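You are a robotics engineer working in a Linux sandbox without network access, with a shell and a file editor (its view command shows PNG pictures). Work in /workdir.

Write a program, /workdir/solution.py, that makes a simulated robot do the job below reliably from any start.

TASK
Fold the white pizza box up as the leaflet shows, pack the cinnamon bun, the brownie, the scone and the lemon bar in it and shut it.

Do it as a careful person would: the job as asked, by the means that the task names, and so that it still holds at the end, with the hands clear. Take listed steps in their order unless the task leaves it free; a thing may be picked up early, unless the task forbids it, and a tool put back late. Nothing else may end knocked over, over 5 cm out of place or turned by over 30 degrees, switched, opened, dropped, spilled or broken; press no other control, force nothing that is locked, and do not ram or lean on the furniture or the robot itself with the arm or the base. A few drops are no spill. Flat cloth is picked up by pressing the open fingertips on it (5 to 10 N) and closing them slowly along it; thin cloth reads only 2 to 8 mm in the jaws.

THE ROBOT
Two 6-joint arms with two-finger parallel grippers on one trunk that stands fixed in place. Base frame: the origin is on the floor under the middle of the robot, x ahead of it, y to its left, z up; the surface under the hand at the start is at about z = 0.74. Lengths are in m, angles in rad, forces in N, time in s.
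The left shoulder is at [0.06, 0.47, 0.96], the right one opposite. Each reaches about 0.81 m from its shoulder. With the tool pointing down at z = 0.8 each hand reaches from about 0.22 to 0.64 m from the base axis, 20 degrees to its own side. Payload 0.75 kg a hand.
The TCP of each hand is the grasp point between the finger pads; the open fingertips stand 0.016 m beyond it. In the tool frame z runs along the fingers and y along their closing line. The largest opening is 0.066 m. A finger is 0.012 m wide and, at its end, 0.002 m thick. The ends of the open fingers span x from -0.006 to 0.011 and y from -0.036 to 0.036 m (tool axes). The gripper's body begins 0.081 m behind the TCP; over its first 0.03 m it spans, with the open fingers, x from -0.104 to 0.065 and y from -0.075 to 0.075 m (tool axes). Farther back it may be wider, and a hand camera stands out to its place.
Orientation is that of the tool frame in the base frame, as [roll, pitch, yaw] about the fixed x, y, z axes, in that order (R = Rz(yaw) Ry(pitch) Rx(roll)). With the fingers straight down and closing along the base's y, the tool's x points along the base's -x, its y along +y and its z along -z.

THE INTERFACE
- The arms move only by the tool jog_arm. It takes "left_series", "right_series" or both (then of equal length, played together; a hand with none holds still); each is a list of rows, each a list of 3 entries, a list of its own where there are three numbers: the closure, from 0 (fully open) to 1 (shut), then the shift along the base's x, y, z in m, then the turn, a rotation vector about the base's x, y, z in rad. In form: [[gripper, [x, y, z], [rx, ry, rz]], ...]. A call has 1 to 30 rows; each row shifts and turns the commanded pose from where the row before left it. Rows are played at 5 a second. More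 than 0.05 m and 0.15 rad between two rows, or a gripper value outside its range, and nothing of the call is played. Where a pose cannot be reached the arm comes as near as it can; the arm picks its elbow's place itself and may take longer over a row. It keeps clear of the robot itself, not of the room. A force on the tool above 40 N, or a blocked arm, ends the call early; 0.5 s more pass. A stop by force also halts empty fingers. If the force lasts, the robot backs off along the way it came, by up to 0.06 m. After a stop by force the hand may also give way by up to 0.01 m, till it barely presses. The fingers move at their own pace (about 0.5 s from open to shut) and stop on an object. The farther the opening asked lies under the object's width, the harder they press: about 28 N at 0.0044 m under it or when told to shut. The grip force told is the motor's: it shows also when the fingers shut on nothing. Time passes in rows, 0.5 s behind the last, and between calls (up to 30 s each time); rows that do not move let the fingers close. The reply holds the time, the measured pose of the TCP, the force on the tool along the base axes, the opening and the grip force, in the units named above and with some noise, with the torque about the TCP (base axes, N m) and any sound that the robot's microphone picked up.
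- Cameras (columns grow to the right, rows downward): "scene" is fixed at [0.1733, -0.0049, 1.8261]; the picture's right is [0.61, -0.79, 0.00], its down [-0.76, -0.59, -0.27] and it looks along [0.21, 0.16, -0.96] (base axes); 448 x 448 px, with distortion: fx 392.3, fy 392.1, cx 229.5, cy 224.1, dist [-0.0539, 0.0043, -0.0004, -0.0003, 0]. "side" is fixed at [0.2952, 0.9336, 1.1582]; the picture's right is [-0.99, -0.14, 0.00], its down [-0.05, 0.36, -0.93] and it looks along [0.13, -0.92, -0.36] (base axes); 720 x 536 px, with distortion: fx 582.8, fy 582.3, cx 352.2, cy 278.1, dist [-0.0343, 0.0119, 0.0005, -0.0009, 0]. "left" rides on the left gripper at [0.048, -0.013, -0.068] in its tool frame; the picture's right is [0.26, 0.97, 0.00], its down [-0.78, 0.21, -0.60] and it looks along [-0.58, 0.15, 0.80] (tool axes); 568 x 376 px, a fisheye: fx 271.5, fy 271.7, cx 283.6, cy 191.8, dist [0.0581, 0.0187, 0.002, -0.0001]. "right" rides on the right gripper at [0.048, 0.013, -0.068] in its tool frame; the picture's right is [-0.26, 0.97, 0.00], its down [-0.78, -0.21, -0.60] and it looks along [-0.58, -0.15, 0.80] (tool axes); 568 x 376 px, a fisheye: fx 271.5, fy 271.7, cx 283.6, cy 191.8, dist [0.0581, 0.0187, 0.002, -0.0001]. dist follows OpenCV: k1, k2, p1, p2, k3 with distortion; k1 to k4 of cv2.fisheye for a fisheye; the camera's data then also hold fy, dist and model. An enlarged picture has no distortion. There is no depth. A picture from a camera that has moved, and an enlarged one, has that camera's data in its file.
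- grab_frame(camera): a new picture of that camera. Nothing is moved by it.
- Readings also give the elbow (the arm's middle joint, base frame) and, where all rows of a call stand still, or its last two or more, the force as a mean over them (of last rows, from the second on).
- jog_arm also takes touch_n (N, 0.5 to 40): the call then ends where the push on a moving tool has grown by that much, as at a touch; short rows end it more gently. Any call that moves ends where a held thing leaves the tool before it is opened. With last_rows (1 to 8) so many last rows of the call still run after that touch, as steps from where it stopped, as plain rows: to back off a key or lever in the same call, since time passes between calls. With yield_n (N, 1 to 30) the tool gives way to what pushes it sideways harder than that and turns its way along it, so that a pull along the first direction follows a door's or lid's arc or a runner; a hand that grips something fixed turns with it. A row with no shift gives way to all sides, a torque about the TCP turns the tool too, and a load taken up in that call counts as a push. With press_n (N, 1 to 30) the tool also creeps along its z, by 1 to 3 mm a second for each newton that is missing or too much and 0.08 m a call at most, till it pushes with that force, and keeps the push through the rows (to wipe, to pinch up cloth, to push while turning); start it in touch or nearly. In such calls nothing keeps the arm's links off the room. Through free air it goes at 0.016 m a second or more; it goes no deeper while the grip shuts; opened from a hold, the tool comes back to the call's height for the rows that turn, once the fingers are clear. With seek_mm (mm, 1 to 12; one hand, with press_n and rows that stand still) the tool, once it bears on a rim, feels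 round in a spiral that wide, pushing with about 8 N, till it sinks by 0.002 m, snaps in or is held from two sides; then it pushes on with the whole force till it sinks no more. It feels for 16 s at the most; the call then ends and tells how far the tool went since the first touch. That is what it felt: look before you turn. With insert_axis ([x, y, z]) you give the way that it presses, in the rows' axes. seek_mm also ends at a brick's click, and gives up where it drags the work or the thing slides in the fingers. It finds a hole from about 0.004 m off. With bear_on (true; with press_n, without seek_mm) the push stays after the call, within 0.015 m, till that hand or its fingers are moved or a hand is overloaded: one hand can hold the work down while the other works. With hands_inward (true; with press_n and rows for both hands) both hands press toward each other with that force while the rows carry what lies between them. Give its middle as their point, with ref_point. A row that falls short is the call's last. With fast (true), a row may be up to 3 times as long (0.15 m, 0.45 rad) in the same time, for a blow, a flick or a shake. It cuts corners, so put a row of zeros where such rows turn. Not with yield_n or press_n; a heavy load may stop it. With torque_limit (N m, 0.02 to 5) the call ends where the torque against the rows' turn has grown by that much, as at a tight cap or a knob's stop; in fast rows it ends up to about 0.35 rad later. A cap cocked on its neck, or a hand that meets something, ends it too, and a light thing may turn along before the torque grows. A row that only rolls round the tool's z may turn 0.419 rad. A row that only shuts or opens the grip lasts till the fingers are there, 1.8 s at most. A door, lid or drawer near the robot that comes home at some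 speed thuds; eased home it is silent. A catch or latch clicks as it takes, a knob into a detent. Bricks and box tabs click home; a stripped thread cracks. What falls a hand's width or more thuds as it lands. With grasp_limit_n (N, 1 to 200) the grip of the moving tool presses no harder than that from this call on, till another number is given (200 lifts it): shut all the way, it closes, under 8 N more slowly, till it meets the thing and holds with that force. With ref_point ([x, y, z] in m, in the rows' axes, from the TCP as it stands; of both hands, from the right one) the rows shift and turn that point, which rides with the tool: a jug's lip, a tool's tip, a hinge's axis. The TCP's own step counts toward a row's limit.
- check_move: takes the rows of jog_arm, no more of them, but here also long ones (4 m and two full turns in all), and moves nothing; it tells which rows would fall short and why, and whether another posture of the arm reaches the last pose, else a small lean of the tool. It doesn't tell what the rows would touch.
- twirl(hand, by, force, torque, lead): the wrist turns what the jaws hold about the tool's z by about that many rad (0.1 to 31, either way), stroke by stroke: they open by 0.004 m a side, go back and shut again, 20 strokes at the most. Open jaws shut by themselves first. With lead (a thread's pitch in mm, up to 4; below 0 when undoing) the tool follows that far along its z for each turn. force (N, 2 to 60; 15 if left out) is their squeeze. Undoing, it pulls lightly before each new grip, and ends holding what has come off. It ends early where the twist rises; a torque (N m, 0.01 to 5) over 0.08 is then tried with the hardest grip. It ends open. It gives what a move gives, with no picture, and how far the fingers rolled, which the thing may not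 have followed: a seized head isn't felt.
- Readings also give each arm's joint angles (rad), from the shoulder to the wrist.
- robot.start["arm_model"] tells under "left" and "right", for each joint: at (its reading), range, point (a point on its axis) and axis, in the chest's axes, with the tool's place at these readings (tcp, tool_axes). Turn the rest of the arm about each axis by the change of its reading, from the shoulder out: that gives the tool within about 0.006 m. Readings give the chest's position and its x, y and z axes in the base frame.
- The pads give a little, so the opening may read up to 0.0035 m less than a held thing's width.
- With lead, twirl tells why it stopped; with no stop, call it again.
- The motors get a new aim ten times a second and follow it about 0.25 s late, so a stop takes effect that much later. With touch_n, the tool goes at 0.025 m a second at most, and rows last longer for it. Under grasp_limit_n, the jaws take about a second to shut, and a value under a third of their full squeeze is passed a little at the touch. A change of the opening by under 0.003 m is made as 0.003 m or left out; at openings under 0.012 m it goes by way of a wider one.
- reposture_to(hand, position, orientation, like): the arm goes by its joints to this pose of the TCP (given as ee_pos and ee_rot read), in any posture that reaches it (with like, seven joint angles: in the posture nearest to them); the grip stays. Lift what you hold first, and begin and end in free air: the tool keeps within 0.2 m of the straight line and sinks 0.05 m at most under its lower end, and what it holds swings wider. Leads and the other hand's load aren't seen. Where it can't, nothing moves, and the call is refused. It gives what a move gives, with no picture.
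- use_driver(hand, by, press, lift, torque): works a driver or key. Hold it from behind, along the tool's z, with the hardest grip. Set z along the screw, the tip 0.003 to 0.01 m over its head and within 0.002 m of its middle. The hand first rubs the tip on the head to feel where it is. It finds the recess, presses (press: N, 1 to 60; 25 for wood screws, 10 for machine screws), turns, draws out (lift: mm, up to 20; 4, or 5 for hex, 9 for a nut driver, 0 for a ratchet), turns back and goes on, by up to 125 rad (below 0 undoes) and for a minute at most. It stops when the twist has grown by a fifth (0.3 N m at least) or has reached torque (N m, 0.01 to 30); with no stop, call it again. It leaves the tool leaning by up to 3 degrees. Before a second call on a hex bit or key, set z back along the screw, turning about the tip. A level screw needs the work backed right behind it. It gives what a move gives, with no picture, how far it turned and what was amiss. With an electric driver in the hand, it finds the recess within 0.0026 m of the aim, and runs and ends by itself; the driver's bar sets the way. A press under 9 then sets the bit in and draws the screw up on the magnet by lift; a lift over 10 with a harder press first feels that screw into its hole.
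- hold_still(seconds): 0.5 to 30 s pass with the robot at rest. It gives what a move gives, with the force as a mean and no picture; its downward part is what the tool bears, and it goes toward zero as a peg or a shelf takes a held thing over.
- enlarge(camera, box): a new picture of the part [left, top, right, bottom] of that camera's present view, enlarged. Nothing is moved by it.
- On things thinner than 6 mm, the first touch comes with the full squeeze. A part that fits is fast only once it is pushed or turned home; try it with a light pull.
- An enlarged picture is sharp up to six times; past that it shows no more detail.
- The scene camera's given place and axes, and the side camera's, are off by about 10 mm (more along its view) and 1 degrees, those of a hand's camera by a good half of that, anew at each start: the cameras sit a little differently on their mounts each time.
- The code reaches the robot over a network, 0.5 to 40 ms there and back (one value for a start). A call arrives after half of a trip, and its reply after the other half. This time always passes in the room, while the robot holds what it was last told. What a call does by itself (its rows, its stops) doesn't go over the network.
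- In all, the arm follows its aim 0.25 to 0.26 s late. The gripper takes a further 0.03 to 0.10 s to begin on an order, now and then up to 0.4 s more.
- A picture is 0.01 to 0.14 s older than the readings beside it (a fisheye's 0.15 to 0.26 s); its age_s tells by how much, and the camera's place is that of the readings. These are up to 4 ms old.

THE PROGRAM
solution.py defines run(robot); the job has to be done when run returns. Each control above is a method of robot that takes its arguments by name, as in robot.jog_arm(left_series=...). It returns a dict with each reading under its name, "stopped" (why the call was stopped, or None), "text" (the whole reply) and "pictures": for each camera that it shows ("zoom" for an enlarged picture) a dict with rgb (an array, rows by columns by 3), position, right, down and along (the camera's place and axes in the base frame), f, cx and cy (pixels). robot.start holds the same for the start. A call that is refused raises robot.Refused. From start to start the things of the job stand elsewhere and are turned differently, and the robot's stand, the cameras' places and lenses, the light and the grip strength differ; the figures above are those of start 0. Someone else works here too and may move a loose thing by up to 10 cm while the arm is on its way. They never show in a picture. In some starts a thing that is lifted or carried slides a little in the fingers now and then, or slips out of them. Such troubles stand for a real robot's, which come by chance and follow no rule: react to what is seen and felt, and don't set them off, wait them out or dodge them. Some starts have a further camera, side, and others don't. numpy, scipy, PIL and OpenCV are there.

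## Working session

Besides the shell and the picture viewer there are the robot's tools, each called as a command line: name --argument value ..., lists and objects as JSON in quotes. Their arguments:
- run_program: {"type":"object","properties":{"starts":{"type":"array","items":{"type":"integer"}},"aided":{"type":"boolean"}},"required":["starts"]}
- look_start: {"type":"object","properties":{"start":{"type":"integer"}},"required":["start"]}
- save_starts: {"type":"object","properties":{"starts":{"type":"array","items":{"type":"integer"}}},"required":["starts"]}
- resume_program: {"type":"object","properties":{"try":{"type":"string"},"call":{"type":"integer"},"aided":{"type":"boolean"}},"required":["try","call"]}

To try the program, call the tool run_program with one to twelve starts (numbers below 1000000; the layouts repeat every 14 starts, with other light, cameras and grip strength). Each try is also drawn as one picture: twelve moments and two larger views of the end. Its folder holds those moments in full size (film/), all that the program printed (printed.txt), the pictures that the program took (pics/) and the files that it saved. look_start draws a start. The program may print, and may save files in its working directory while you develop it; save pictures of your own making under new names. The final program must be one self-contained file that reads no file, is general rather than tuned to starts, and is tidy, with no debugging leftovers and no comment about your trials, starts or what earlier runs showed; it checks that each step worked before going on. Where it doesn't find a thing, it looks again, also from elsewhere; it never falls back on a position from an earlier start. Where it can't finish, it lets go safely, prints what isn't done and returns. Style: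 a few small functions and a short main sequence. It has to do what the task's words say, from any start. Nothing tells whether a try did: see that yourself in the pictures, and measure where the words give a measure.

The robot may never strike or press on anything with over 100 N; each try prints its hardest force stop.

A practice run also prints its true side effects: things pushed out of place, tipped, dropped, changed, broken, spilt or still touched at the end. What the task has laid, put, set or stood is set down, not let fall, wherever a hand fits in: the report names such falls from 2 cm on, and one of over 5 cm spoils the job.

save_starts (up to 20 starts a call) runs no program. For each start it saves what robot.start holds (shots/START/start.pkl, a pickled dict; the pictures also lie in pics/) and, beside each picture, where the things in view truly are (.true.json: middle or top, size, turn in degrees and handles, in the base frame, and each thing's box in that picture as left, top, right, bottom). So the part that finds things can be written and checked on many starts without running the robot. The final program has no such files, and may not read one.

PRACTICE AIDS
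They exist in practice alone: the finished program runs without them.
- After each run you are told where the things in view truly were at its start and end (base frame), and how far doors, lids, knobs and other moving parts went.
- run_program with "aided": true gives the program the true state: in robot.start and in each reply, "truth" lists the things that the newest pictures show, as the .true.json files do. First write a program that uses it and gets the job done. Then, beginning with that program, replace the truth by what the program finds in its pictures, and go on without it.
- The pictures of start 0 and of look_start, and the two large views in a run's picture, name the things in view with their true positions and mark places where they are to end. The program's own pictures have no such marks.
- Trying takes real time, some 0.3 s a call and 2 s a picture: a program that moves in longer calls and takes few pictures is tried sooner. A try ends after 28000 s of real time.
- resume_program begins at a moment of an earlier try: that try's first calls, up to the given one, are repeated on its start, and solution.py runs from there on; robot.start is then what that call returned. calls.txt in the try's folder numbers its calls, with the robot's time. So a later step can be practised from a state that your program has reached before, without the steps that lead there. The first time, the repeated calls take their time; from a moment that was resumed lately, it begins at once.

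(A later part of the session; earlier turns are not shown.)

```bash
cd /workdir && cat src/f_steps.py
```

```text
# ---------------------------------------------------------------- moving the box

@dataclass
class Place:
    """The box's pose that suits the arms best, the bounds within which they still reach, the limit of the left arm's
    stretch, a point of the box that needs the table under it, and the outline that box and hands need free."""
    best: tuple
    low: tuple
    high: tuple
    stretch: float
    foot: tuple
    outline: list

    def drawback(self, bot, poses):
        def least(image, points):
            across, along = np.reshape(points, (-1, 2)).T
            spots = np.stack([x + across * cos(yaw) - along * sin(yaw), y + across * sin(yaw) + along * cos(yaw)], -1)
            return sample(image, (spots - plan.corner[:2]) / plan.step).min(1)

        plan, room, footing = bot.map
        x, y, yaw = poses.T[..., None]
        starts, runs, _ = edges_of(np.array(self.outline, float))
        excess = np.c_[np.maximum(self.low - poses, poses - self.high) * (1, 1, 3), x - y - 4 * np.minimum(yaw, 0) - self.stretch,
                       -least(room, starts + np.linspace(0, 1, 12)[:, None, None] * runs) / 2, -least(footing, self.foot) / 2]
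        return np.sum(((poses - self.best) / (15, 35, 8)) ** 2, 1) + np.sum((np.maximum(excess, 0) / 3) ** 2, 1)

    def goal(self, bot):
        poses = np.mgrid[tuple(slice(low, high + 1, step) for low, high, step in zip(self.low, self.high, (4, 4, 1.0)))]
        poses = poses.reshape(3, -1).T
        return poses[self.drawback(bot, poses).argmin()]

    def holds_box(self, bot):
        now, best = self.drawback(bot, np.array([bot.box.pose, self.goal(bot)]))
        return now < best + 3


FLAT_LID = [(120, -268), (62, -345), (-120, -345)]
FLAT_PLACE = Place((404, -132, 0), (400, -144, -4), (428, -80, 6), 556, (0, 45),
                   [(-150, 140), (-78, 196), (78, 196), (130, 140), (148, -20), *FLAT_LID])
OPEN_PLACE = replace(FLAT_PLACE, low=(372, -144, -8))
FRONT_PLACE = Place((400, -75, 0), (376, -103, -6), (416, -35, 2), 482, (0, 105),
                    [(-130, 150), (-60, 222), (20, 222), (78, 196), (125, 135), *FLAT_LID])
LID_PLACE = Place((397, -70, -5), (369, -102, -13), (409, -30, 0), 530, (0, 80),
                  [(-90, 110), (90, 110), (150, -275), (95, -450), (-70, -450)])
WING_PLACE = replace(LID_PLACE, best=(405, -70, -2), low=(393, -86, -8), high=(417, -30, 2),
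                     outline=[(-90, 110), (90, 110), (150, -230), *FLAT_LID])
PACKING_PLACE = Place((390, 20, 0), (366, -36, -8), (410, 40, 6), 430, (-25, 40), [(-88, 100), (88, 100), (100, -300), (-100, -300)])
SHUTTING_PLACE = replace(PACKING_PLACE, low=(366, -100, -12), stretch=520, foot=(-25, 90))


def boxes_towards(box, goal):
    return [box.altered(box.pose + share * (goal - box.pose)) for share in np.linspace(0, 1, 6)]


def on_floor(box, height=CARD, force=(0, 0, 0), twist=0):
    """The right fingertips on the middle of the tray's floor."""
    return aim(box, (0, -16, height), yawed(twist) @ leaning(0, 15), 46, force=force)


def slide(bot, goal):
    """Press on the card and push it over the table. The press also shows how high the fingertips truly are."""
    def presses(box, *how):
        both = {'left': aim(box, (0, 160, how[0]), leaning(0, -25), 50, force=how[1]), 'right': on_floor(box, *how, twist)}
        return {hand: both[hand] for hand in hands}

    hands, free, down, twist = HANDS, np.zeros(3), -10 * Z, max(0, -15 - bot.box.pose[2])
    if not bot.left.reaches(*[presses(box, height, free)['left'] for box in boxes_towards(bot.box, goal) for height in (-10, 100)]):
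        hands = ('right',)
    bot.swing(**presses(bot.box, 90, free))
    bot.confirm()
    bot.go(**presses(bot.box, 15, free))
    for _ in range(5):
        bot.go(60, **presses(bot.box, CARD, down))
        errors = [bot.arms[hand].lag()[2] for hand in hands]
        for hand, error in zip(hands, errors):
            bot.arms[hand].errors[8] -= error
        if np.abs(errors).max() < 1:
            break
    pull = np.r_[(goal - bot.box.pose)[:2], 0]
    pull = 5 * pull / max(np.linalg.norm(pull), 10)
    way = [presses(box, CARD, down + pull @ box.axes()) for box in boxes_towards(bot.box, goal)]
    bot.box = bot.box.altered(goal)
    bot.go(60, **{hand: [step[hand] for step in way + [presses(bot.box, CARD, down)]] for hand in hands})
    bot.rise(*hands, height=90)
    bot.look(slack=30)


def slide_to(bot, place):
    for _ in range(3):
        if not place.holds_box(bot):
            slide(bot, place.goal(bot))


# ---------------------------------------------------------------- the tray

def about_hinge(angle, radius, inward=0, onward=0):
    """How far out and up a point on a raised panel lies, and a force towards its hinge and onward round it."""
    return ((radius * cos(angle) + CARD / 2 * sin(angle), radius * sin(angle)),
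            (-inward * cos(angle) - onward * sin(angle), onward * cos(angle) - inward * sin(angle)))


def beside(box, side, opening, at, axes, force=(0, 0)):
    """The outer fingertip so far out from a side wall's hinge and so far up."""
    return aim(box, (side * (76.6 + at[0]), -10 - 10 * side, at[1]), axes, opening, side, (side * force[0], 0, force[1]))


def holding_floor(box, side, height, force=(0, 0, 0)):
    """The left fingertips on the floor, clear of the side wall that is being folded."""
    return aim(box, (22, 45, height) if side == NEAR else (-17, 30, height), leaning(0, -40), 47 - 3 * side, force=force)


def start_near_side(bot):
    """Push a finger pad against the flat wall's edge and lift it by friction, till a crease stays."""
    def tip(at, force=(0, 0)):
        return beside(bot.box, NEAR, FULL_OPENING, at, leaning(7, 0), force)

    def hold(height, force=(0, 0, 0)):
        return holding_floor(bot.box, NEAR, height, force)

    bot.swing(left=hold(80), right=tip((60, 80)))
    for _ in range(3):
        bot.confirm()
        bot.go(70, left=[hold(CARD + 3), hold(CARD, -19 * Z)], right=[tip((57, 12)), tip((57, 6))])
        bot.go(70, right=tip((56, 0), (0, -1)))
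        for down in (2, 0, -2):
            bot.go(30, left=hold(CARD, (-5, 0, -19)), right=tip((51, 0), (-12, -down)))
            if bot.right.lag()[0] > -4:
                break
        bot.go(25, right=[tip((51, 0), (-12, 0))] + [tip(*about_hinge(angle, 50, 12, 5)) for angle in (6, 14, 22, 28, 36)])
        slipped = np.linalg.norm(bot.right.lag()) > 14
        bot.go(60, left=hold(CARD, -19 * Z), right=[tip(at) for at in ((46, 28), (62, 26))])
        if not slipped:
            return


def start_far_side(bot):
    """Hold the flat wall down and tilt the blank up by the near wall, till a crease stays."""
    def hold(height, force=(0, 0, 0)):
        return bot.aim((106, -15, height), leaning(0, 12, Y), 40, force=force)

    def wall(tilt, opening, height=26, lift=0):
        rotation = turn(np.radians(tilt) * Y)
        point = 76.6 * X + rotation @ [-153.2 - height * cos(bot.angle('near side')), 46, height]
        return bot.aim(point, rotation @ leaning(0, -46), opening, force=lift * Z)

    bot.swing(left=wall(0, 40, 80), right=hold(80))
    bot.confirm()
    bot.go(120, left=wall(0, 40), right=[hold(10), hold(CARD, -14 * Z)])
    bot.go(grip=12, left=[wall(0, 0)] * 3)
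    bot.go(70, left=[wall(tilt, 0, lift=2) for tilt in (8, 16, 24, 34)])
    bot.wait(4)
    bot.go(70, left=[wall(24, 0), wall(15, 0)])
    bot.rise('right')
    bot.go(60, left=[wall(8, 0), wall(1, 0)] + [wall(1, 36)] * 2 + [wall(0, 36, 80)])
    bot.swing(left=holding_floor(bot.box, FAR, 80), right=beside(bot.box, FAR, 50, (62, 80), leaning(-7, 12)))


def fold_side(bot, side):
    """The left hand holds the floor. A right fingertip gets under the side wall and lays it well over."""
    name = named('side', side)

    def tip(opening, at, force=(0, 0)):
        return beside(bot.box, side, opening, at, leaning(5, 10) if side == NEAR else leaning(-7, 12), force)

    def hold(height, force=(0, 0, 0)):
        return holding_floor(bot.box, side, height, force)

    slide_to(bot, FLAT_PLACE if side == NEAR else OPEN_PLACE)
    if bot.angle(name) > 30:
        bot.swing(left=hold(80), right=tip(50, (62, 80)))
    else:
        (start_near_side if side == NEAR else start_far_side)(bot)
        bot.box.angle[name] = 13
    bot.look()
    bot.go(80, left=[hold(CARD + 3), hold(CARD, -19 * Z)], right=[tip(50, (62, 12)), tip(50, (60, 2))])
    under = [tip(50, (48, 2), (-7, 0)), tip(50, (42, 12), (-8, 1)), tip(45, (34, 22), (-8, 1)), tip(40, (23, 30), (-8, 1))]
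    over = ((75, 35), (90, 30), (105, 30), (120, 30), (135, 25), (155 + 3 * side, 20))
    bot.go(40, left=hold(CARD, (3 * side, 0, -19)),
           right=under + [tip(opening, *about_hinge(angle, 38, 0, 6)) for angle, opening in over])
    bot.wait(7)
    back = ((130, 38, 25), (110, 38, 25), (90, 40, 45), (75, 42, 50))
    bot.go(80, left=hold(CARD, -15 * Z),
           right=[tip(opening, *about_hinge(angle, radius)) for angle, radius, opening in back] + [tip(50, (12, 70))])
    bot.rise(*HANDS)
    bot.step_aside(*HANDS)
    ears = {named('ear', side, end): (-45, 5) for end in (FRONT, BACK)}
    bot.look({name: (0, 110), **ears}, 30, **{name: 88})
    return bot.angle(name) > 72


def fold_ear(bot, side, end):
    """One hand holds the floor. The other pushes the ear in and then pinches it towards its side wall."""
    name, wall = named('ear', side, end), named('side', side)
    hand, holder = HANDS if end == FRONT else HANDS[::-1]

    def hold(height, force=(0, 0, 0)):
        return on_floor(bot.box, height, force) if end == FRONT else bot.aim((0, 40, height), leaning(0, -40), 55, force=force)

    def tip(inward, along, height, opening, finger, force=(0, 0)):
        point = side * (76.6 - inward), end * (78.2 + along), height
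        return bot.aim(point, axes, opening, finger * side, (-side * force[0], end * force[1], 0))

    def go(speed, *way):
        bot.go(speed, **{hand: list(way)})

    slide_to(bot, FRONT_PLACE if end == FRONT else OPEN_PLACE)
    axes = leaning(-3 * side, -28 if end == FRONT else 8)
    bot.swing(**{holder: hold(80), hand: tip(-37, 45, 80, 55, 1)})
    bot.confirm()
    bot.go(**{holder: [hold(12), hold(CARD, -18 * Z)]})
    if bot.angle(name) < 45:
        go(80, tip(-37, 45, 20, 55, 1), tip(-24, 45, 9, 40, 1))
        axes = leaning(0, -30) if end == FRONT else axes
        go(40, *[tip(46 * sin(a) - 2, 46 * cos(a) + 7 * sin(a), 9, 25, 1, (3 * cos(a), -3 * sin(a))) for a in range(0, 101, 20)])
        bot.wait(4)
        axes = leaning(0, -28 if end == FRONT else 5)
        go(100, tip(46, 25, 12, 25, 1), tip(40, 40, 68, 25, 1))
    axes = leaning(0, -28 if end == FRONT else 5)
    go(100, tip(38, 58, 68, 64, -1), tip(38, 50, 16, 64, -1))
    axes = leaning(0, -30) if end == FRONT else axes
    go(50, tip(40, 20, 16, 64, -1), tip(40, 0, 16, 64, -1, (0, -3)), tip(38, -18, 16, 58, -1, (0, -3)),
       tip(33, -30, 16, 45, -1, (0, -2)), tip(22, -36, 16, 23, -1))
    bot.wait(6)
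    go(80, tip(38, -20, 16, 60, -1), tip(40, 10, 20, 62, -1), tip(40, 20, 68, 62, -1))
    bot.rise(*HANDS)
    bot.step_aside(*HANDS)
    bot.look({name: (-45, 120), wall: (60, 110)}, **{name: 88})
    return bot.angle(name) > 80


def raise_front(bot):
    """Crease the front hinge by tilting the tray up, then get a fingertip under the front and stand it up."""
    def hold(height, force=(0, 0, 0)):
        return bot.aim((0, 112, height), leaning(0, -32), 50, force=force)

    def wall(tilt, opening, height=26, lift=0):
        point = (-76.6 - height * cos(bot.angle('near side')), 81.6 - 106 * cos(tilt) + height * sin(tilt),
                 106 * sin(tilt) + height * cos(tilt))
        return bot.aim(point, leaning(6, 12 - tilt / 3), opening, force=lift * Z)

    def tip(at, force=(0, 0), opening=55):
        return bot.aim((-20, 81.6 + at[0], at[1]), leaning(0, -25, Y), opening, 1, (0, *force))

    slide_to(bot, FRONT_PLACE)
    if bot.angle('front') < 8:
        bot.swing(left=hold(80), right=wall(0, 40, 80))
        bot.confirm()
        bot.go(150, left=[hold(10), hold(CARD, -14 * Z)], right=wall(0, 40))
        bot.go(grip=12, right=[wall(0, 0)] * 2)
        bot.go(60, right=[wall(tilt, 0, lift=2) for tilt in (8, 16, 24, 34)])
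        bot.wait(4)
        bot.go(60, right=[wall(24, 0), wall(15, 0)])
        bot.rise('left')
        bot.go(60, right=[wall(8, 0), wall(1, 0), wall(1, 30), wall(0, 30, 75)])
        bot.look({'front': (0, 30)}, front=13)
    bot.swing(left=tip((124, 80)), right=on_floor(bot.box, 75))
    bot.go(150, left=[tip((124, 10)), tip((118, 3))], right=[on_floor(bot.box, 10), on_floor(bot.box, CARD, -18 * Z)])
    up = ((15, 92), (30, 92), (45, 90), (60, 86), (75, 78), (92, 68))
    bot.go(50, left=[tip((94, 4), (-2, 0))] + [tip(*about_hinge(angle, radius, 0, 3)) for angle, radius in up])
    bot.wait(5)
    bot.go(80, left=[tip(*about_hinge(*at)) for at in ((70, 85), (50, 100), (42, 125))] + [tip((118, 130), opening=20)])
    bot.look({'front': (0, 80)}, front=49)
    return bot.angle('front') > 35


def roll_front(bot):
    """Roll the wall's top and the inner wall over the ears, squeeze them together and push the tabs home."""
    def tip(y, z, lean, opening, force=(0, 0)):
        return bot.aim((-20, y, z), leaning(8, -lean, Y), opening, -1, (0, *force))

    bot.go(150, right=[on_floor(bot.box, CARD, -18 * Z)])
    bot.go(left=[tip(175, 120, 27, 50), tip(165, 62, 27, 50)])
    bot.go(50, left=[tip(150, 62, 27, 50), tip(120, 80, 27, 50, (-1, 0)), tip(84, 92, 27, 50, (-2, 0)), tip(62, 88, 25, 55, (-2, -2)),
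                     tip(46, 78, 24, 58, (-1, -4)), tip(36, 66, 22, 60, (0, -5))])
    bot.wait(5)
    for step in (tip(54, 77, 25, 50, (1, -3)), tip(54, 60, 25, 44, (0, -5)), tip(53, 45, 15, 37, (1, -7))):
        bot.go(30, left=step)
        bot.wait(1)
    bot.go(80, right=[on_floor(bot.box)] + [bot.aim((0, y, z), leaning(0, lean), 46) for y, z, lean in ((-18, 25, 27), (-30, 62, 30), (-90, 100, 20))])
    bot.go(30, left=tip(58, 34, 8, 28, (1, -6)))
    bot.look(front=88, rim=90, inner=55)
    for lean in (-7, -10, -13):
        bot.go(30, left=tip(59, 12, lean, 28, (0, -3)))
        bot.go(30, grip=200, left=[tip(66, 10, lean, 10), tip(74, 10, lean, 0)])
        bot.wait(2)
        if bot.left.opening < 11:
            break
    bot.go(30, grip=9, left=[tip(78, 10, 0, 0)] * 2)
    bot.wait(2)
    bot.go(15, left=tip(78, 8, 0, 0, (0, -15)))
    bot.wait(2)
    thickness = bot.left.opening
    bot.go(60, left=[tip(78, 12, 0, 0)] + [tip(55, 12, 0, 46)] * 4 + [tip(55, 80, 5, 46)])
    bot.step_aside(*HANDS)
    bot.look({name: (75, 100) for name in ('near side', 'far side')}, front=89, rim=80, inner=99, **{'near side': 89, 'far side': 89})
    return 6 < thickness < 11


# ---------------------------------------------------------------- the lid

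def on_front(box, opening=0, height=18, force=(0, 0, 0)):
    """The left fingertips on both faces of the finished front wall."""
    return aim(box, (-10, 78.5, height), leaning(12, 0, Y), opening, force=force)


def hold_front(bot):
    if bot.left.aim.opening > 0:
        bot.swing(left=on_front(bot.box, 36, 80))
        bot.confirm()
        bot.go(150, left=on_front(bot.box, 36))
        bot.go(grip=200, left=[on_front(bot.box)] * 3)
        if not 6 < bot.left.opening < 12:
            raise Failed('the front wall is not in the fingers')


def tipping(bot, *angles):
    """The left hand's way that tips the tray over its front edge through these angles."""
    way = [on_front(bot.box.altered(tip=angle), force=-6 * Z) for angle in angles]
    bot.box.tip = angles[-1]
    return way


def drag_to(bot, place):
    """Move the box by its front wall."""
    hold_front(bot)
    if not place.holds_box(bot):
        goal = place.goal(bot)
        bot.go(left=tipping(bot, 0) + [on_front(box, 0, 19) for box in boxes_towards(bot.box, goal)])
        bot.box = bot.box.altered(goal)
        bot.go(left=tipping(bot, 0))
        bot.look()


def leave_at(bot, place):
    """Bring the box to the place, if it is not there, and take the left hand off it."""
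    if bot.left.aim.opening == 0 or not place.holds_box(bot):
        drag_to(bot, place)
        bot.go(left=[on_front(bot.box, 30), on_front(bot.box, 30, 80)])
        bot.step_aside('left')
        bot.look({'back': (0, 70)})


def astride(box, panel, point, along, opening, flip=1):
    """Fingertips on both faces of a panel at this point of the blank, pointing along the blank."""
    rotation, shift = box.frames()[panel]
    return Aim(box.world(rotation @ [*point, CARD / 2] + shift), box.axes() @ rotation @ tool_axes([*along, 0], flip * Z), opening)


def raise_back(bot):
    """Tip the tray to lift the lid off the table, get under the lid and swing it upright."""
    def tip(angle, radius=205, lean=45):
        return aim(bot.box.altered(tip=0), (0, -81.6 - radius * cos(angle), radius * sin(angle)), leaning(0, lean, Y))

    drag_to(bot, LID_PLACE)
    bot.go(left=tipping(bot, 8, 16))
    bot.swing(right=tip(28, 300, 25))
    bot.go(grip=200, right=[tip(20, 290, 25), tip(6, 275), tip(6, 225), tip(7)])
    bot.go(left=tipping(bot, 8, 0), right=[tip(14), tip(20)])
    bot.go(120, right=[tip(angle, lean=45 - angle / 6) for angle in (30, 40, 55, 70, 85, 96)])
    bot.wait(6)
    bot.go(120, right=[tip(angle, lean=45 - angle / 6) for angle in (80, 65, 50, 35, 25)] + [tip(25, 280, 25), tip(40, 320, 15)])
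    bot.step_aside('right')
    bot.look({'back': (0, 70)}, back=37)
    return bot.angle('back') > 24


def slant_lid(bot, slope):
    """Hold the tray tipped so that the lid slants up at an angle at which the right hand can take its edges."""
    drag_to(bot, LID_PLACE)
    bot.go(left=tipping(bot, np.clip(slope - bot.angle('back'), 5, 25)))
    bot.look({'back': (0, 70)})


def twist_wing(bot, side):
    """Take the wing by its faces and turn it in."""
    name = named('wing', side)

    def at(angle, opening, off=0):
        point = side * (90 + off * sin(30)), -243 - off * cos(30)
        return astride(bot.box.altered(**{name: angle}), name, point, (-side * sin(30), cos(30)), opening, -1)

    slant_lid(bot, 44 if side == FAR else 55)
    bot.swing(right=at(25, 62, 65).moved(20 * Z))
    bot.go(right=[at(25, 62, 65), at(20, 62)])
    bot.go(grip=200, right=[at(20, 0)] * 3)
    bot.go(right=[at(angle, 0) for angle in (40, 55, 70, 85, 100, 112)])
    bot.wait(4)
    bot.go(right=[at(angle, 0) for angle in (95, 80, 62)] + [at(62, 30), at(62, 30, 80)])
    bot.step_aside('right')
    bot.look({name: (0, 100), 'back': (0, 70)}, **{name: 58})
    return bot.angle(name) > 42


def twist_flap(bot):
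    """Take the flap by its faces and turn it in, while the lid comes down flat on the table."""
    def at(opening, y=-296, **angles):
        return astride(bot.box.altered(**angles), 'flap', (0, y), (0, 1), opening)

    slant_lid(bot, 46)
    bot.swing(right=at(60, -385, flap=15).moved(30 * Z))
    bot.go(right=[at(60, -360, flap=15), at(60, flap=15)])
    bot.go(grip=200, right=[at(0, flap=15)] * 3)
    for tip, back, flap in ((0.6, 0.8, 40), (0.3, 0.6, 65), (0, 0.3, 85), (0, -0.03, 100)):
        bot.go(left=tipping(bot, tip * bot.box.tip), right=at(0, back=back * bot.angle('back'), flap=flap))
    bot.wait(5)
    bot.go(right=[at(0, back=0, flap=85), at(50, back=0, flap=85), at(50, back=0, flap=85).moved(70 * Z)])
    bot.step_aside('right')
    bot.look({'flap': (0, 100), 'back': (0, 20)}, back=1, flap=55)
    return bot.angle('flap') > 40


def crease_wing(bot, side):
    """With the lid flat on the table, lay the wing over and press it, so that it stays upright."""
    name, radius = named('wing', side), 28

    def at(out, height, lean, opening, finger=0, inward=0, down=0):
        return bot.aim((side * (72.2 + out), -212, height), leaning(side * lean, 0, -X), opening, -side * finger, (-side * inward, 0, -down))

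    def held(angle, *force):
        return at(radius * cos(angle), CARD / 2 + radius * sin(angle), angle - 90, 0, 0, *force)

    def pressed(angle, lean, opening, *force):
        out, height = about_hinge(angle, radius)[0]
        return at(out, height + CARD / 2 * (1 - cos(angle)), lean, opening, 1, *force)

    drag_to(bot, WING_PLACE)
    bot.swing(right=at(12, 95, 0, 60))
    bot.confirm()
    raised = 130 * sin(bot.angle('back')) * Z
    bot.go(right=at(12, 26, 0, 60).moved(raised))
    bot.go(grip=200, right=[at(4, 28, 0, 25).moved(raised)] + [held(90).moved(raised)] * 4)
    bot.go(right=[held(90, 0, 2), held(103, 0, 4), held(116, 0, 6), held(131, 0, 8), held(131, 2, 9)])
    bot.look(back=0, **{name: 131})
    bot.go(30, 0.4, right=[pressed(133, 36, 12, 2, 9), pressed(136, 24, 18, 2, 9), pressed(140, 10, 26, 2, 9)])
    bot.look(**{name: 138})
    bot.go(30, right=[pressed(148, 4, 30, 2, 9), pressed(157, 0, 30, 2, 9)])
    bot.wait(6)
    bot.go(60, right=[pressed(135, 0, 32), pressed(105, 0, 35), at(15, 32, 0, 45, 1), at(18, 85, 0, 45, 1)])
    bot.step_aside('right')
    bot.look({name: (30, 115), 'back': (0, 20)}, **{name: 90})
    return bot.angle(name) > 83


def behind_lid(box, sweep, along=128, off=0, push=0):
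    """The shut right fingers on the lid's outside. The back wall takes the sweep's first 90 degrees, the lid the rest."""
    slope = sweep + box.tip
    lean = np.interp(slope, (30, 90, 180), (55, 45, 12))
    depth = CARD / 2 + off + 25 * np.tan(np.radians(max(0, 113 - lean - slope)))
    point = box.altered(back=min(sweep, 90), lid=max(0, sweep - 90)).on('lid', [0, -132.4 - along, -depth])
    return Aim(box.world(point), box.axes() @ leaning(0, lean + box.tip, Y), force=-push * Z)


def stand_lid(bot):
    """Swing the lid up again."""
    def at(*how):
        return behind_lid(bot.box, *how)

    drag_to(bot, LID_PLACE)
    bot.swing(right=at(0, 225, -110))
    bot.go(left=tipping(bot, 6, 12), right=at(0, 220, -20))
    bot.go(right=[at(0, 205, 8), at(0, 128, 8)])
    for tip, sweep in ((8, 10), (4, 20), (0, 30)):
        bot.go(left=tipping(bot, tip), right=at(sweep))
    bot.go(120, right=[at(sweep) for sweep in (45, 60, 75, 90, 100, 112)])
    bot.wait(3)
    bot.go(120, right=[at(sweep) for sweep in (90, 75, 60, 45)] + [at(45, 128, 35), at(45, 200, 35)])
    bot.step_aside('right')
    bot.look({'back': (0, 70)}, back=38, lid=5)
    return bot.angle('back') > 20
```

```bash
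cd /workdir && cat src/g_end.py; cat dev/suffix.py; cat dev/build.py; cat tmp/t.sh
```

```text
# ---------------------------------------------------------------- packing and shutting

def locate(bot, pastry, *areas):
    """The pastry's foot and yaw, from the first of these areas (centre, half width) in which it shows."""
    packed = [bot.box.world([*other.spot, 20]) for other in PASTRIES[:PASTRIES.index(pastry)]]
    for centre, half in areas:
        view = bot.scene_view(np.r_[centre[:2], TABLE], 2 * half + 120)
        score, foot, _ = find_pastry(view, pastry, centre, half, BOARD, taken=packed)
        if score > pastry.sure:
            on_board = np.linalg.norm(foot[:2] - bot.board) < 105
            return find_pastry(view, pastry, foot, 20, BOARD if on_board else CARD, 1, packed)[1:]
    raise Failed(f'the {pastry.name} is not to be seen')


def choose_hold(bot, pastry, foot, yaw):
    """The hand's axes over the pastry, its axes in the box's frame over the pastry's spot, and the width held."""
    facing = np.degrees(np.arctan2(*(foot - bot.left.shoulder)[1::-1])) + 90
    for quarter, width in ((0, pastry.width), (90, pastry.length)):
        closing = facing + (wrap(yaw + 90 + quarter - facing, pastry.period) if pastry.period else 0)
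        for lean in (15, 20, 25, 30, 35):
            here, there = (yawed(angle) @ leaning(0, -lean) for angle in (closing, quarter))
            if bot.left.reaches(Aim(foot + 6 * (yawed(facing - 90) @ X), here), bot.aim((pastry.spot[0] + 6, pastry.spot[1], 0), there)):
                return here, there, width
    raise Failed(f'the {pastry.name} is out of reach')


def pack(bot, pastry):
    """Carry the pastry to its spot with a light grip, and set it down there."""
    def pick(height, opening=0):
        return Aim(foot + height * Z, axes, opening)

    def put(height, opening=0):
        return bot.aim((*pastry.spot, CARD + height), axes_in_box, opening)

    def carry(speed, *way):
        if abs(bot.left.opening + 4 - width) > 10:
            raise Failed(f'the {pastry.name} is not in the fingers')
        bot.go(speed, carrying=True, left=list(way))

    bot.look({'back': (0, 70)})
    leave_at(bot, PACKING_PLACE)
    foot, yaw = locate(bot, pastry, (bot.board, 110), (bot.box.pose, 50), ((bot.box.pose[:2] + bot.board) / 2, 330))
    axes, axes_in_box, width = choose_hold(bot, pastry, foot, yaw)
    bot.swing(left=pick(80, FULL_OPENING))
    bot.go(left=[pick(height, FULL_OPENING) for height in (50, 36)])
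    score, seen, _ = find_pastry(bot.hand_view('left')[0], pastry, foot, 25, foot[2] - TABLE, 1)
    onward, across, _ = (seen - foot) @ axes
    if score < 0.35 or abs(onward) > 15 or abs(across) > 12:
        raise Failed(f'the {pastry.name} is not under the hand')
    foot = foot + across * axes[:, 1]
    bot.go(left=[pick(height, FULL_OPENING) for height in (36, 25, 9)])
    bot.go(grip=4, left=[pick(9)] * 8)
    carry(150, pick(72), put(82))
    if bot.look() > 6:
        carry(150, put(82))
    carry(100, put(30))
    carry(40, put(11))
    bot.go(left=[put(11, width + 7)] * 3 + [put(82, width + 7)])
    bot.step_aside('left')
    bot.look()
    foot, _ = locate(bot, pastry, (bot.box.pose, 50))
    return np.abs(bot.box.local(foot)[:2] - pastry.spot).max() < 15


def shut(bot):
    """Swing the lid down, tuck its flap in behind the front wall and press it home."""
    def lid(sweep, push=0, along=75, off=0):
        return behind_lid(bot.box, sweep, along, off, push)

    def rim(y, z, lean, force=(0, 0)):
        return bot.aim((0, y, z), leaning(0, -lean, -X), 50, force=(0, *force))

    def edge(flap, push=0, off=0):
        _, y, z = bot.box.altered(flap=flap).on('flap', [0, -325.8, 0])
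        return rim(y + 5 + off, z + np.interp(flap, (15, 50), (2, -13)), 18, (-push, 0))

    leave_at(bot, SHUTTING_PLACE)
    start, flap = bot.angle('back') + 0.7 * bot.angle('lid'), min(bot.angle('flap'), 60)
    bot.swing(left=rim(75, 90, 45), right=lid(start, 0, 200, 35))
    bot.confirm()
    bot.go(grip=200, left=[rim(75, 57, 45), rim(75, 53, 45, (0, -6))], right=lid(start, 0, 128, 25))
    up = [lid(sweep, 0, 128) for sweep in np.linspace(start, max(start, 85), 4)]
    bot.go(120, right=up + [lid(95, 0, 100), lid(103, 1, 80), lid(110, 1), lid(120, 2)])
    bot.go(40, right=[lid(sweep, 2.5) for sweep in (128, 136, 144, 150)])
    bot.go(left=[rim(78, 60, 45), rim(120, 65, 40), rim(122, 88, 18)])
    bot.go(40, right=lid(157, 2.5))
    bot.look(back=90, lid=67, flap=flap)
    bot.go(60, left=[edge(flap, 0, 14), edge(flap), edge((flap + 70) / 2)])
    bot.go(30, left=[edge(70, 1), edge(85, 3), edge(100, 4.5)], right=[lid(157, push) for push in (3, 3.5, 4)])
    bot.wait(1)
    bot.look(flap=98)
    bot.go(25, left=rim(73, 54, 20, (-4.5, 0)), right=lid(159, 4))
    bot.wait(1)
    bot.go(15, left=rim(74, 54, 24, (-4.5, 0)), right=[lid(164, 8), lid(170, 10)])
    bot.wait(1)
    bot.go(60, left=[rim(95, 62, 26), rim(92, 100, 35)], right=lid(170, 5))
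    bot.look(lid=83, flap=85)
    bot.go(60, left=[rim(60, 95, 40), rim(60, 70, 40, (0, -2)), rim(60, 53, 40, (0, -7))], right=[lid(170, 5)] * 2 + [lid(177, 2)])
    bot.wait(5)
    bot.go(right=[bot.right.aim.moved(0), bot.right.aim.moved([0, -40, 80])])
    bot.wait(3)
    bot.go(left=[rim(60, 62, 40), rim(110, 120, 32)])
    bot.step_aside(*HANDS)
    bot.look({'lid': (45, 100), 'back': (40, 93), 'flap': (0, 90)}, 30, back=87, lid=93)
    return bot.angle('lid') + bot.angle('back') > 168


# ---------------------------------------------------------------- the job

def let_go(bot):
    """Set the tray down, open the fingers a little, draw the hands back and clear the view."""
    if bot.box.tip:
        bot.go(left=tipping(bot, 0))
    for hand in HANDS[::-1]:
        arm = bot.arms[hand]
        loose = replace(arm.aim.moved(0), opening=max(arm.aim.opening, min(arm.opening + 14, FULL_OPENING)))
        back = loose.moved(-60 * loose.axes[:, 2])
        way = [loose, back, back.moved(max(0, TABLE + 130 - back.point[2]) * Z)]
        bot.go(**{hand: [arm.aim] + [goal for goal in way if arm.reaches(goal)]})
        bot.step_aside(hand)


def place_blank(bot):
    """Slide the blank to where both hands reach it best, and feel the table's height there."""
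    if not survey(bot):
        return False
    slide(bot, FLAT_PLACE.goal(bot))
    slide_to(bot, FLAT_PLACE)
    return True


JOB = [('find the blank', find_blank), ('slide the blank into reach', place_blank), ('calibrate the arms', calibrate),
       ('place the blank', place_blank),
       *[(f'fold the {named("side", side)} wall', fold_side, side) for side in (NEAR, FAR)],
       *[(f'fold the {named("ear", side, end)}', fold_ear, side, end) for end in (BACK, FRONT) for side in (FAR, NEAR)],
       ('raise the front wall', raise_front), ('roll the front wall over', roll_front), ('raise the back wall', raise_back),
       *[(f'turn the {named("wing", side)} in', twist_wing, side) for side in (FAR, NEAR)], ('turn the flap in', twist_flap),
       *[(f'crease the {named("wing", side)}', crease_wing, side) for side in (FAR, NEAR)], ('stand the lid up', stand_lid),
       *[(f'pack the {pastry.name}', pack, pastry) for pastry in PASTRIES], ('shut the lid', shut)]


def succeeds(bot, what, step, *arguments):
    for _ in range(3):
        try:
            if step(bot, *arguments):
                return True
            print(f'Could not {what} yet.')
        except (Failed, bot.robot.Refused) as trouble:
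            print(f'Could not {what}: {trouble}.')
            let_go(bot)
    return False


def run(robot):
    bot = Bot(robot)
    for done, job in enumerate(JOB):
        if not succeeds(bot, *job):
            let_go(bot)
            print('Not done:', '; '.join(what for what, *_ in JOB[done:]))
            return
    print('The box is folded, packed and shut.')
import pickle, time, traceback, sys
np.set_printoptions(linewidth=220, suppress=True, precision=1)
_D = dict(calls=0, n=0, truth=[], clock=0, job='', pic=None, log=None)
_NAMES = {'right side': 'near side', 'left side': 'far side', 'right front ear': 'near front ear', 'right back ear': 'near back ear',
          'left front ear': 'far front ear', 'left back ear': 'far back ear', 'front wall': 'front', 'wall top': 'rim', 'inner wall': 'inner',
          'back wall': 'back', 'lid': 'lid', 'right lid wing': 'near wing', 'left lid wing': 'far wing', 'lid flap': 'flap'}
def _short(n): return ''.join(w[0] for w in n.split()).upper() if ' ' in n else n
def log(*a):
    if _D['log'] is None: _D['log'] = open('trace.txt', 'w')
    print(*a, file=_D['log'], flush=True)
class _P(pickle.Pickler):
    def persistent_id(s, o): return o.__name__ if isinstance(o, type) and globals().get(o.__name__) is o and o.__module__ == __name__ else None
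class _U(pickle.Unpickler):
    def persistent_load(s, n): return globals()[n]
def _dump(o, name):
    with open(name, 'wb') as f: _P(f).dump(o)
_call = Arms.call
def _mycall(s, control, **k):
    r = _call(s, control, **k); _D['calls'] += 1; _D['clock'] = r.get('clock', _D['clock'])
    f = sys._getframe(1)
    while f.f_code.co_name in ('play', 'go', 'swing', 'wait', 'rise', 'step_aside', 'scene_view', 'hand_view', 'go_on', '<listcomp>'): f = f.f_back
    where = '%s:%d' % (f.f_code.co_name, f.f_lineno)
    if control in ('grab_frame', 'enlarge'):
        _D['truth'] = r.get('truth') or []; _D['n'] += 1
        p = _D['pic'] = r['pictures']['zoom' if control == 'enlarge' else k['camera']]
        log('  pic', _D['n'], 'call', _D['calls'], k['camera'], where)
        _dump(dict(p=p, truth=_D['truth'], q={h: a.joints for h, a in s.arms.items()}, box=s.box, scene=(s.scene.eye, s.scene.axes)), 'p%03d.pkl' % _D['n'])
    else:
        B = yawed(s.box.pose[2]).T
        with open('log.pkl', 'ab') as out: pickle.dump(dict(call=_D['calls'], where=where, control=control, moved=[h for h in HANDS if h + '_series' in k], stopped=r['stopped'], clock=r['clock'],
            **{h: dict(q=a.joints, cmd=tuple(a.commanded), load=a.load, wanted=a.wanted, sent=a.sent, heading=a.heading, force=a.aim.force, errors=a.errors.copy()) for h, a in s.arms.items()}), out)
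        hs = [h for h in HANDS if control == 'hold_still' or h + '_series' in k or k.get('hand') == h]
        log('c%d %.0fs %s' % (_D['calls'], r['clock'], where), *['| %s e%s F%s o%.1f' % (h[0], (B @ s.arms[h].lag()).round().astype(int), (-B @ s.arms[h].load[:3]).round().astype(int), s.arms[h].opening) for h in hs])
    for l in r['text'].split('\n'):
        if l and not l.startswith(('clock', 'left_', 'right_', 'chest', 'left joints', 'right joints', 'stops so far', 'taken')) and 'of its own' not in l: log('  >>', l[:170])
    return r
Arms.call = _mycall
def _true():
    T = {t['name']: t for t in _D['truth']}; B = T.get('white pizza box')
    return T, (None if B is None else np.array([1000 * B['centre'][0], 1000 * B['centre'][1], wrap(B['yaw'] - 180)])), {_NAMES[n[16:]]: t['now'] for n, t in T.items() if n[16:] in _NAMES}
_fit = fit_box
def fit_box(plan, box, ranges, *a, **k):
    t = time.process_time(); out = _fit(plan, box, ranges, *a, **k); T, pose, ang = _true()
    im = np.clip(plan.take(plan.view.rgb)[..., ::-1], 0, 255).astype('u1').copy()
    for name, (R, sh) in out.frames().items():
        P = out.world(np.c_[PANELS[name][3], np.full(len(PANELS[name][3]), 1.5)] @ R.T + sh)
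        cv2.polylines(im, [np.round(16 * plan.project(P)).astype('i4')], True, (0, 0, 255), 1, cv2.LINE_AA, 4)
    cv2.imwrite('z%03d.png' % _D['n'], np.ascontiguousarray(im.transpose(1, 0, 2)[::-1, ::-1]))
    log('  L%d' % _D['n'], out.pose, 'moved', out.pose - box.pose, 'mis %.2f' % plan.mismatch(out), '' if pose is None else 'err %s' % (out.pose - pose), 'tip %.0f' % out.tip if out.tip else '',
        *['%s=%.0f/%s' % (_short(n), out.angle[n], '%.0f' % ang[n] if n in ang else '?') for n in PANELS if n in ranges or (n in ang and abs(ang[n] - out.angle[n]) > 5)], '%.1fs' % (time.process_time() - t))
    return out
_align = View.align
def _myalign(s, box, reaches):
    e, A = s.eye, s.axes; ok = _align(s, box, reaches); log('  align', ok, np.array(getattr(s, 'quality', 0)), s.eye - e, np.degrees(turn_vector(s.axes @ A.T))); return ok
View.align = _myalign
_fit_arms = fit_arms
def fit_arms(bot, shots):
    before = bot.box.pose.copy(); r = _fit_arms(bot, shots); log('  fit_arms %.2f' % r, len(shots), 'gauge', bot.box.pose - before)
    for h, a in bot.arms.items(): log('   ', h, a.errors * np.repeat([1000, 1000, 1, 1000, 1, 1000], 3))
    _dump([(a.name, g, v.eye, v.axes) for a, g, v in shots], 'shots.pkl')
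    return r
_find = find_pastry
def find_pastry(view, pastry, *a, **k):
    r = _find(view, pastry, *a, **k); t = _true()[0].get(pastry.name)
    log('  food', pastry.name, '%.2f' % r[0], r[1], r[2], *([] if t is None else ['err', r[1][:2] - 1000 * np.array(t['centre'][:2]), 'yaw', t['yaw'], 'tilt', t['tilt']])); return r
_succeeds = succeeds
def succeeds(bot, what, step, *arguments):
    k = [j[0] for j in JOB].index(what)
    if k < _D.get('first', 0): return True
    if k >= int(OPT.get('stop', 99)): raise StopIteration
    _dump(({n: v for n, v in vars(bot).items() if n != 'robot'}, k, _D['calls'], _D['n']), 'job%02d.state' % k)
    log('JOB', k, what, 'call', _D['calls'], '%.0fs' % _D['clock'])
    def traced(*a):
        try: ok = step(*a)
        except Exception as e:
            log('  !!', repr(e)); raise
        if not ok: log('  !! not yet')
        return ok
    return _succeeds(bot, what, traced, *arguments)
_Bot, _run = Bot, run
def run(robot):
    if 'state' in OPT:
        state, _D['first'], _D['calls'], _D['n'] = _U(open(OPT['state'], 'rb')).load()
        def init(s, robot): vars(s).update(state, robot=robot)
        Bot.__init__ = init
    try: _run(robot)
    except StopIteration: print('stopped as asked')
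    except Exception: print(traceback.format_exc()[-1500:])
"""build.py clean | dev [STATE.pkl] [stop=N]"""
import sys,glob
src=''.join(open(f).read() for f in sorted(glob.glob('/workdir/src/[a-z]_*.py'))).rstrip('\n')+'\n'
open('/workdir/dev/final.py','w').write(src)
if sys.argv[1]=='dev':
    opt=dict(a.split('=',1) for a in sys.argv[2:])
    src+='\n\nOPT = %r\n'%opt+open('/workdir/dev/suffix.py').read()
if sys.argv[1]!='only': open('/workdir/solution.py','w').write(src)
compile(src,'solution.py','exec')
#!/bin/bash
# t.sh RUNPREFIX FROMJOB TOJOB [regex]
for d in /workdir/runs/$1*; do echo "## $(basename $d)"; awk -v a=$2 -v b=$3 '/^JOB/{j=$2} j>=a && j<=b' $d/trace.txt | grep -v "^  pic" | grep -E "${4:-.}" | sed -e 's/\[ */[/g' -e 's/  */ /g' -e 's/ [0-9.]*s$//' | cut -c1-170; done
```

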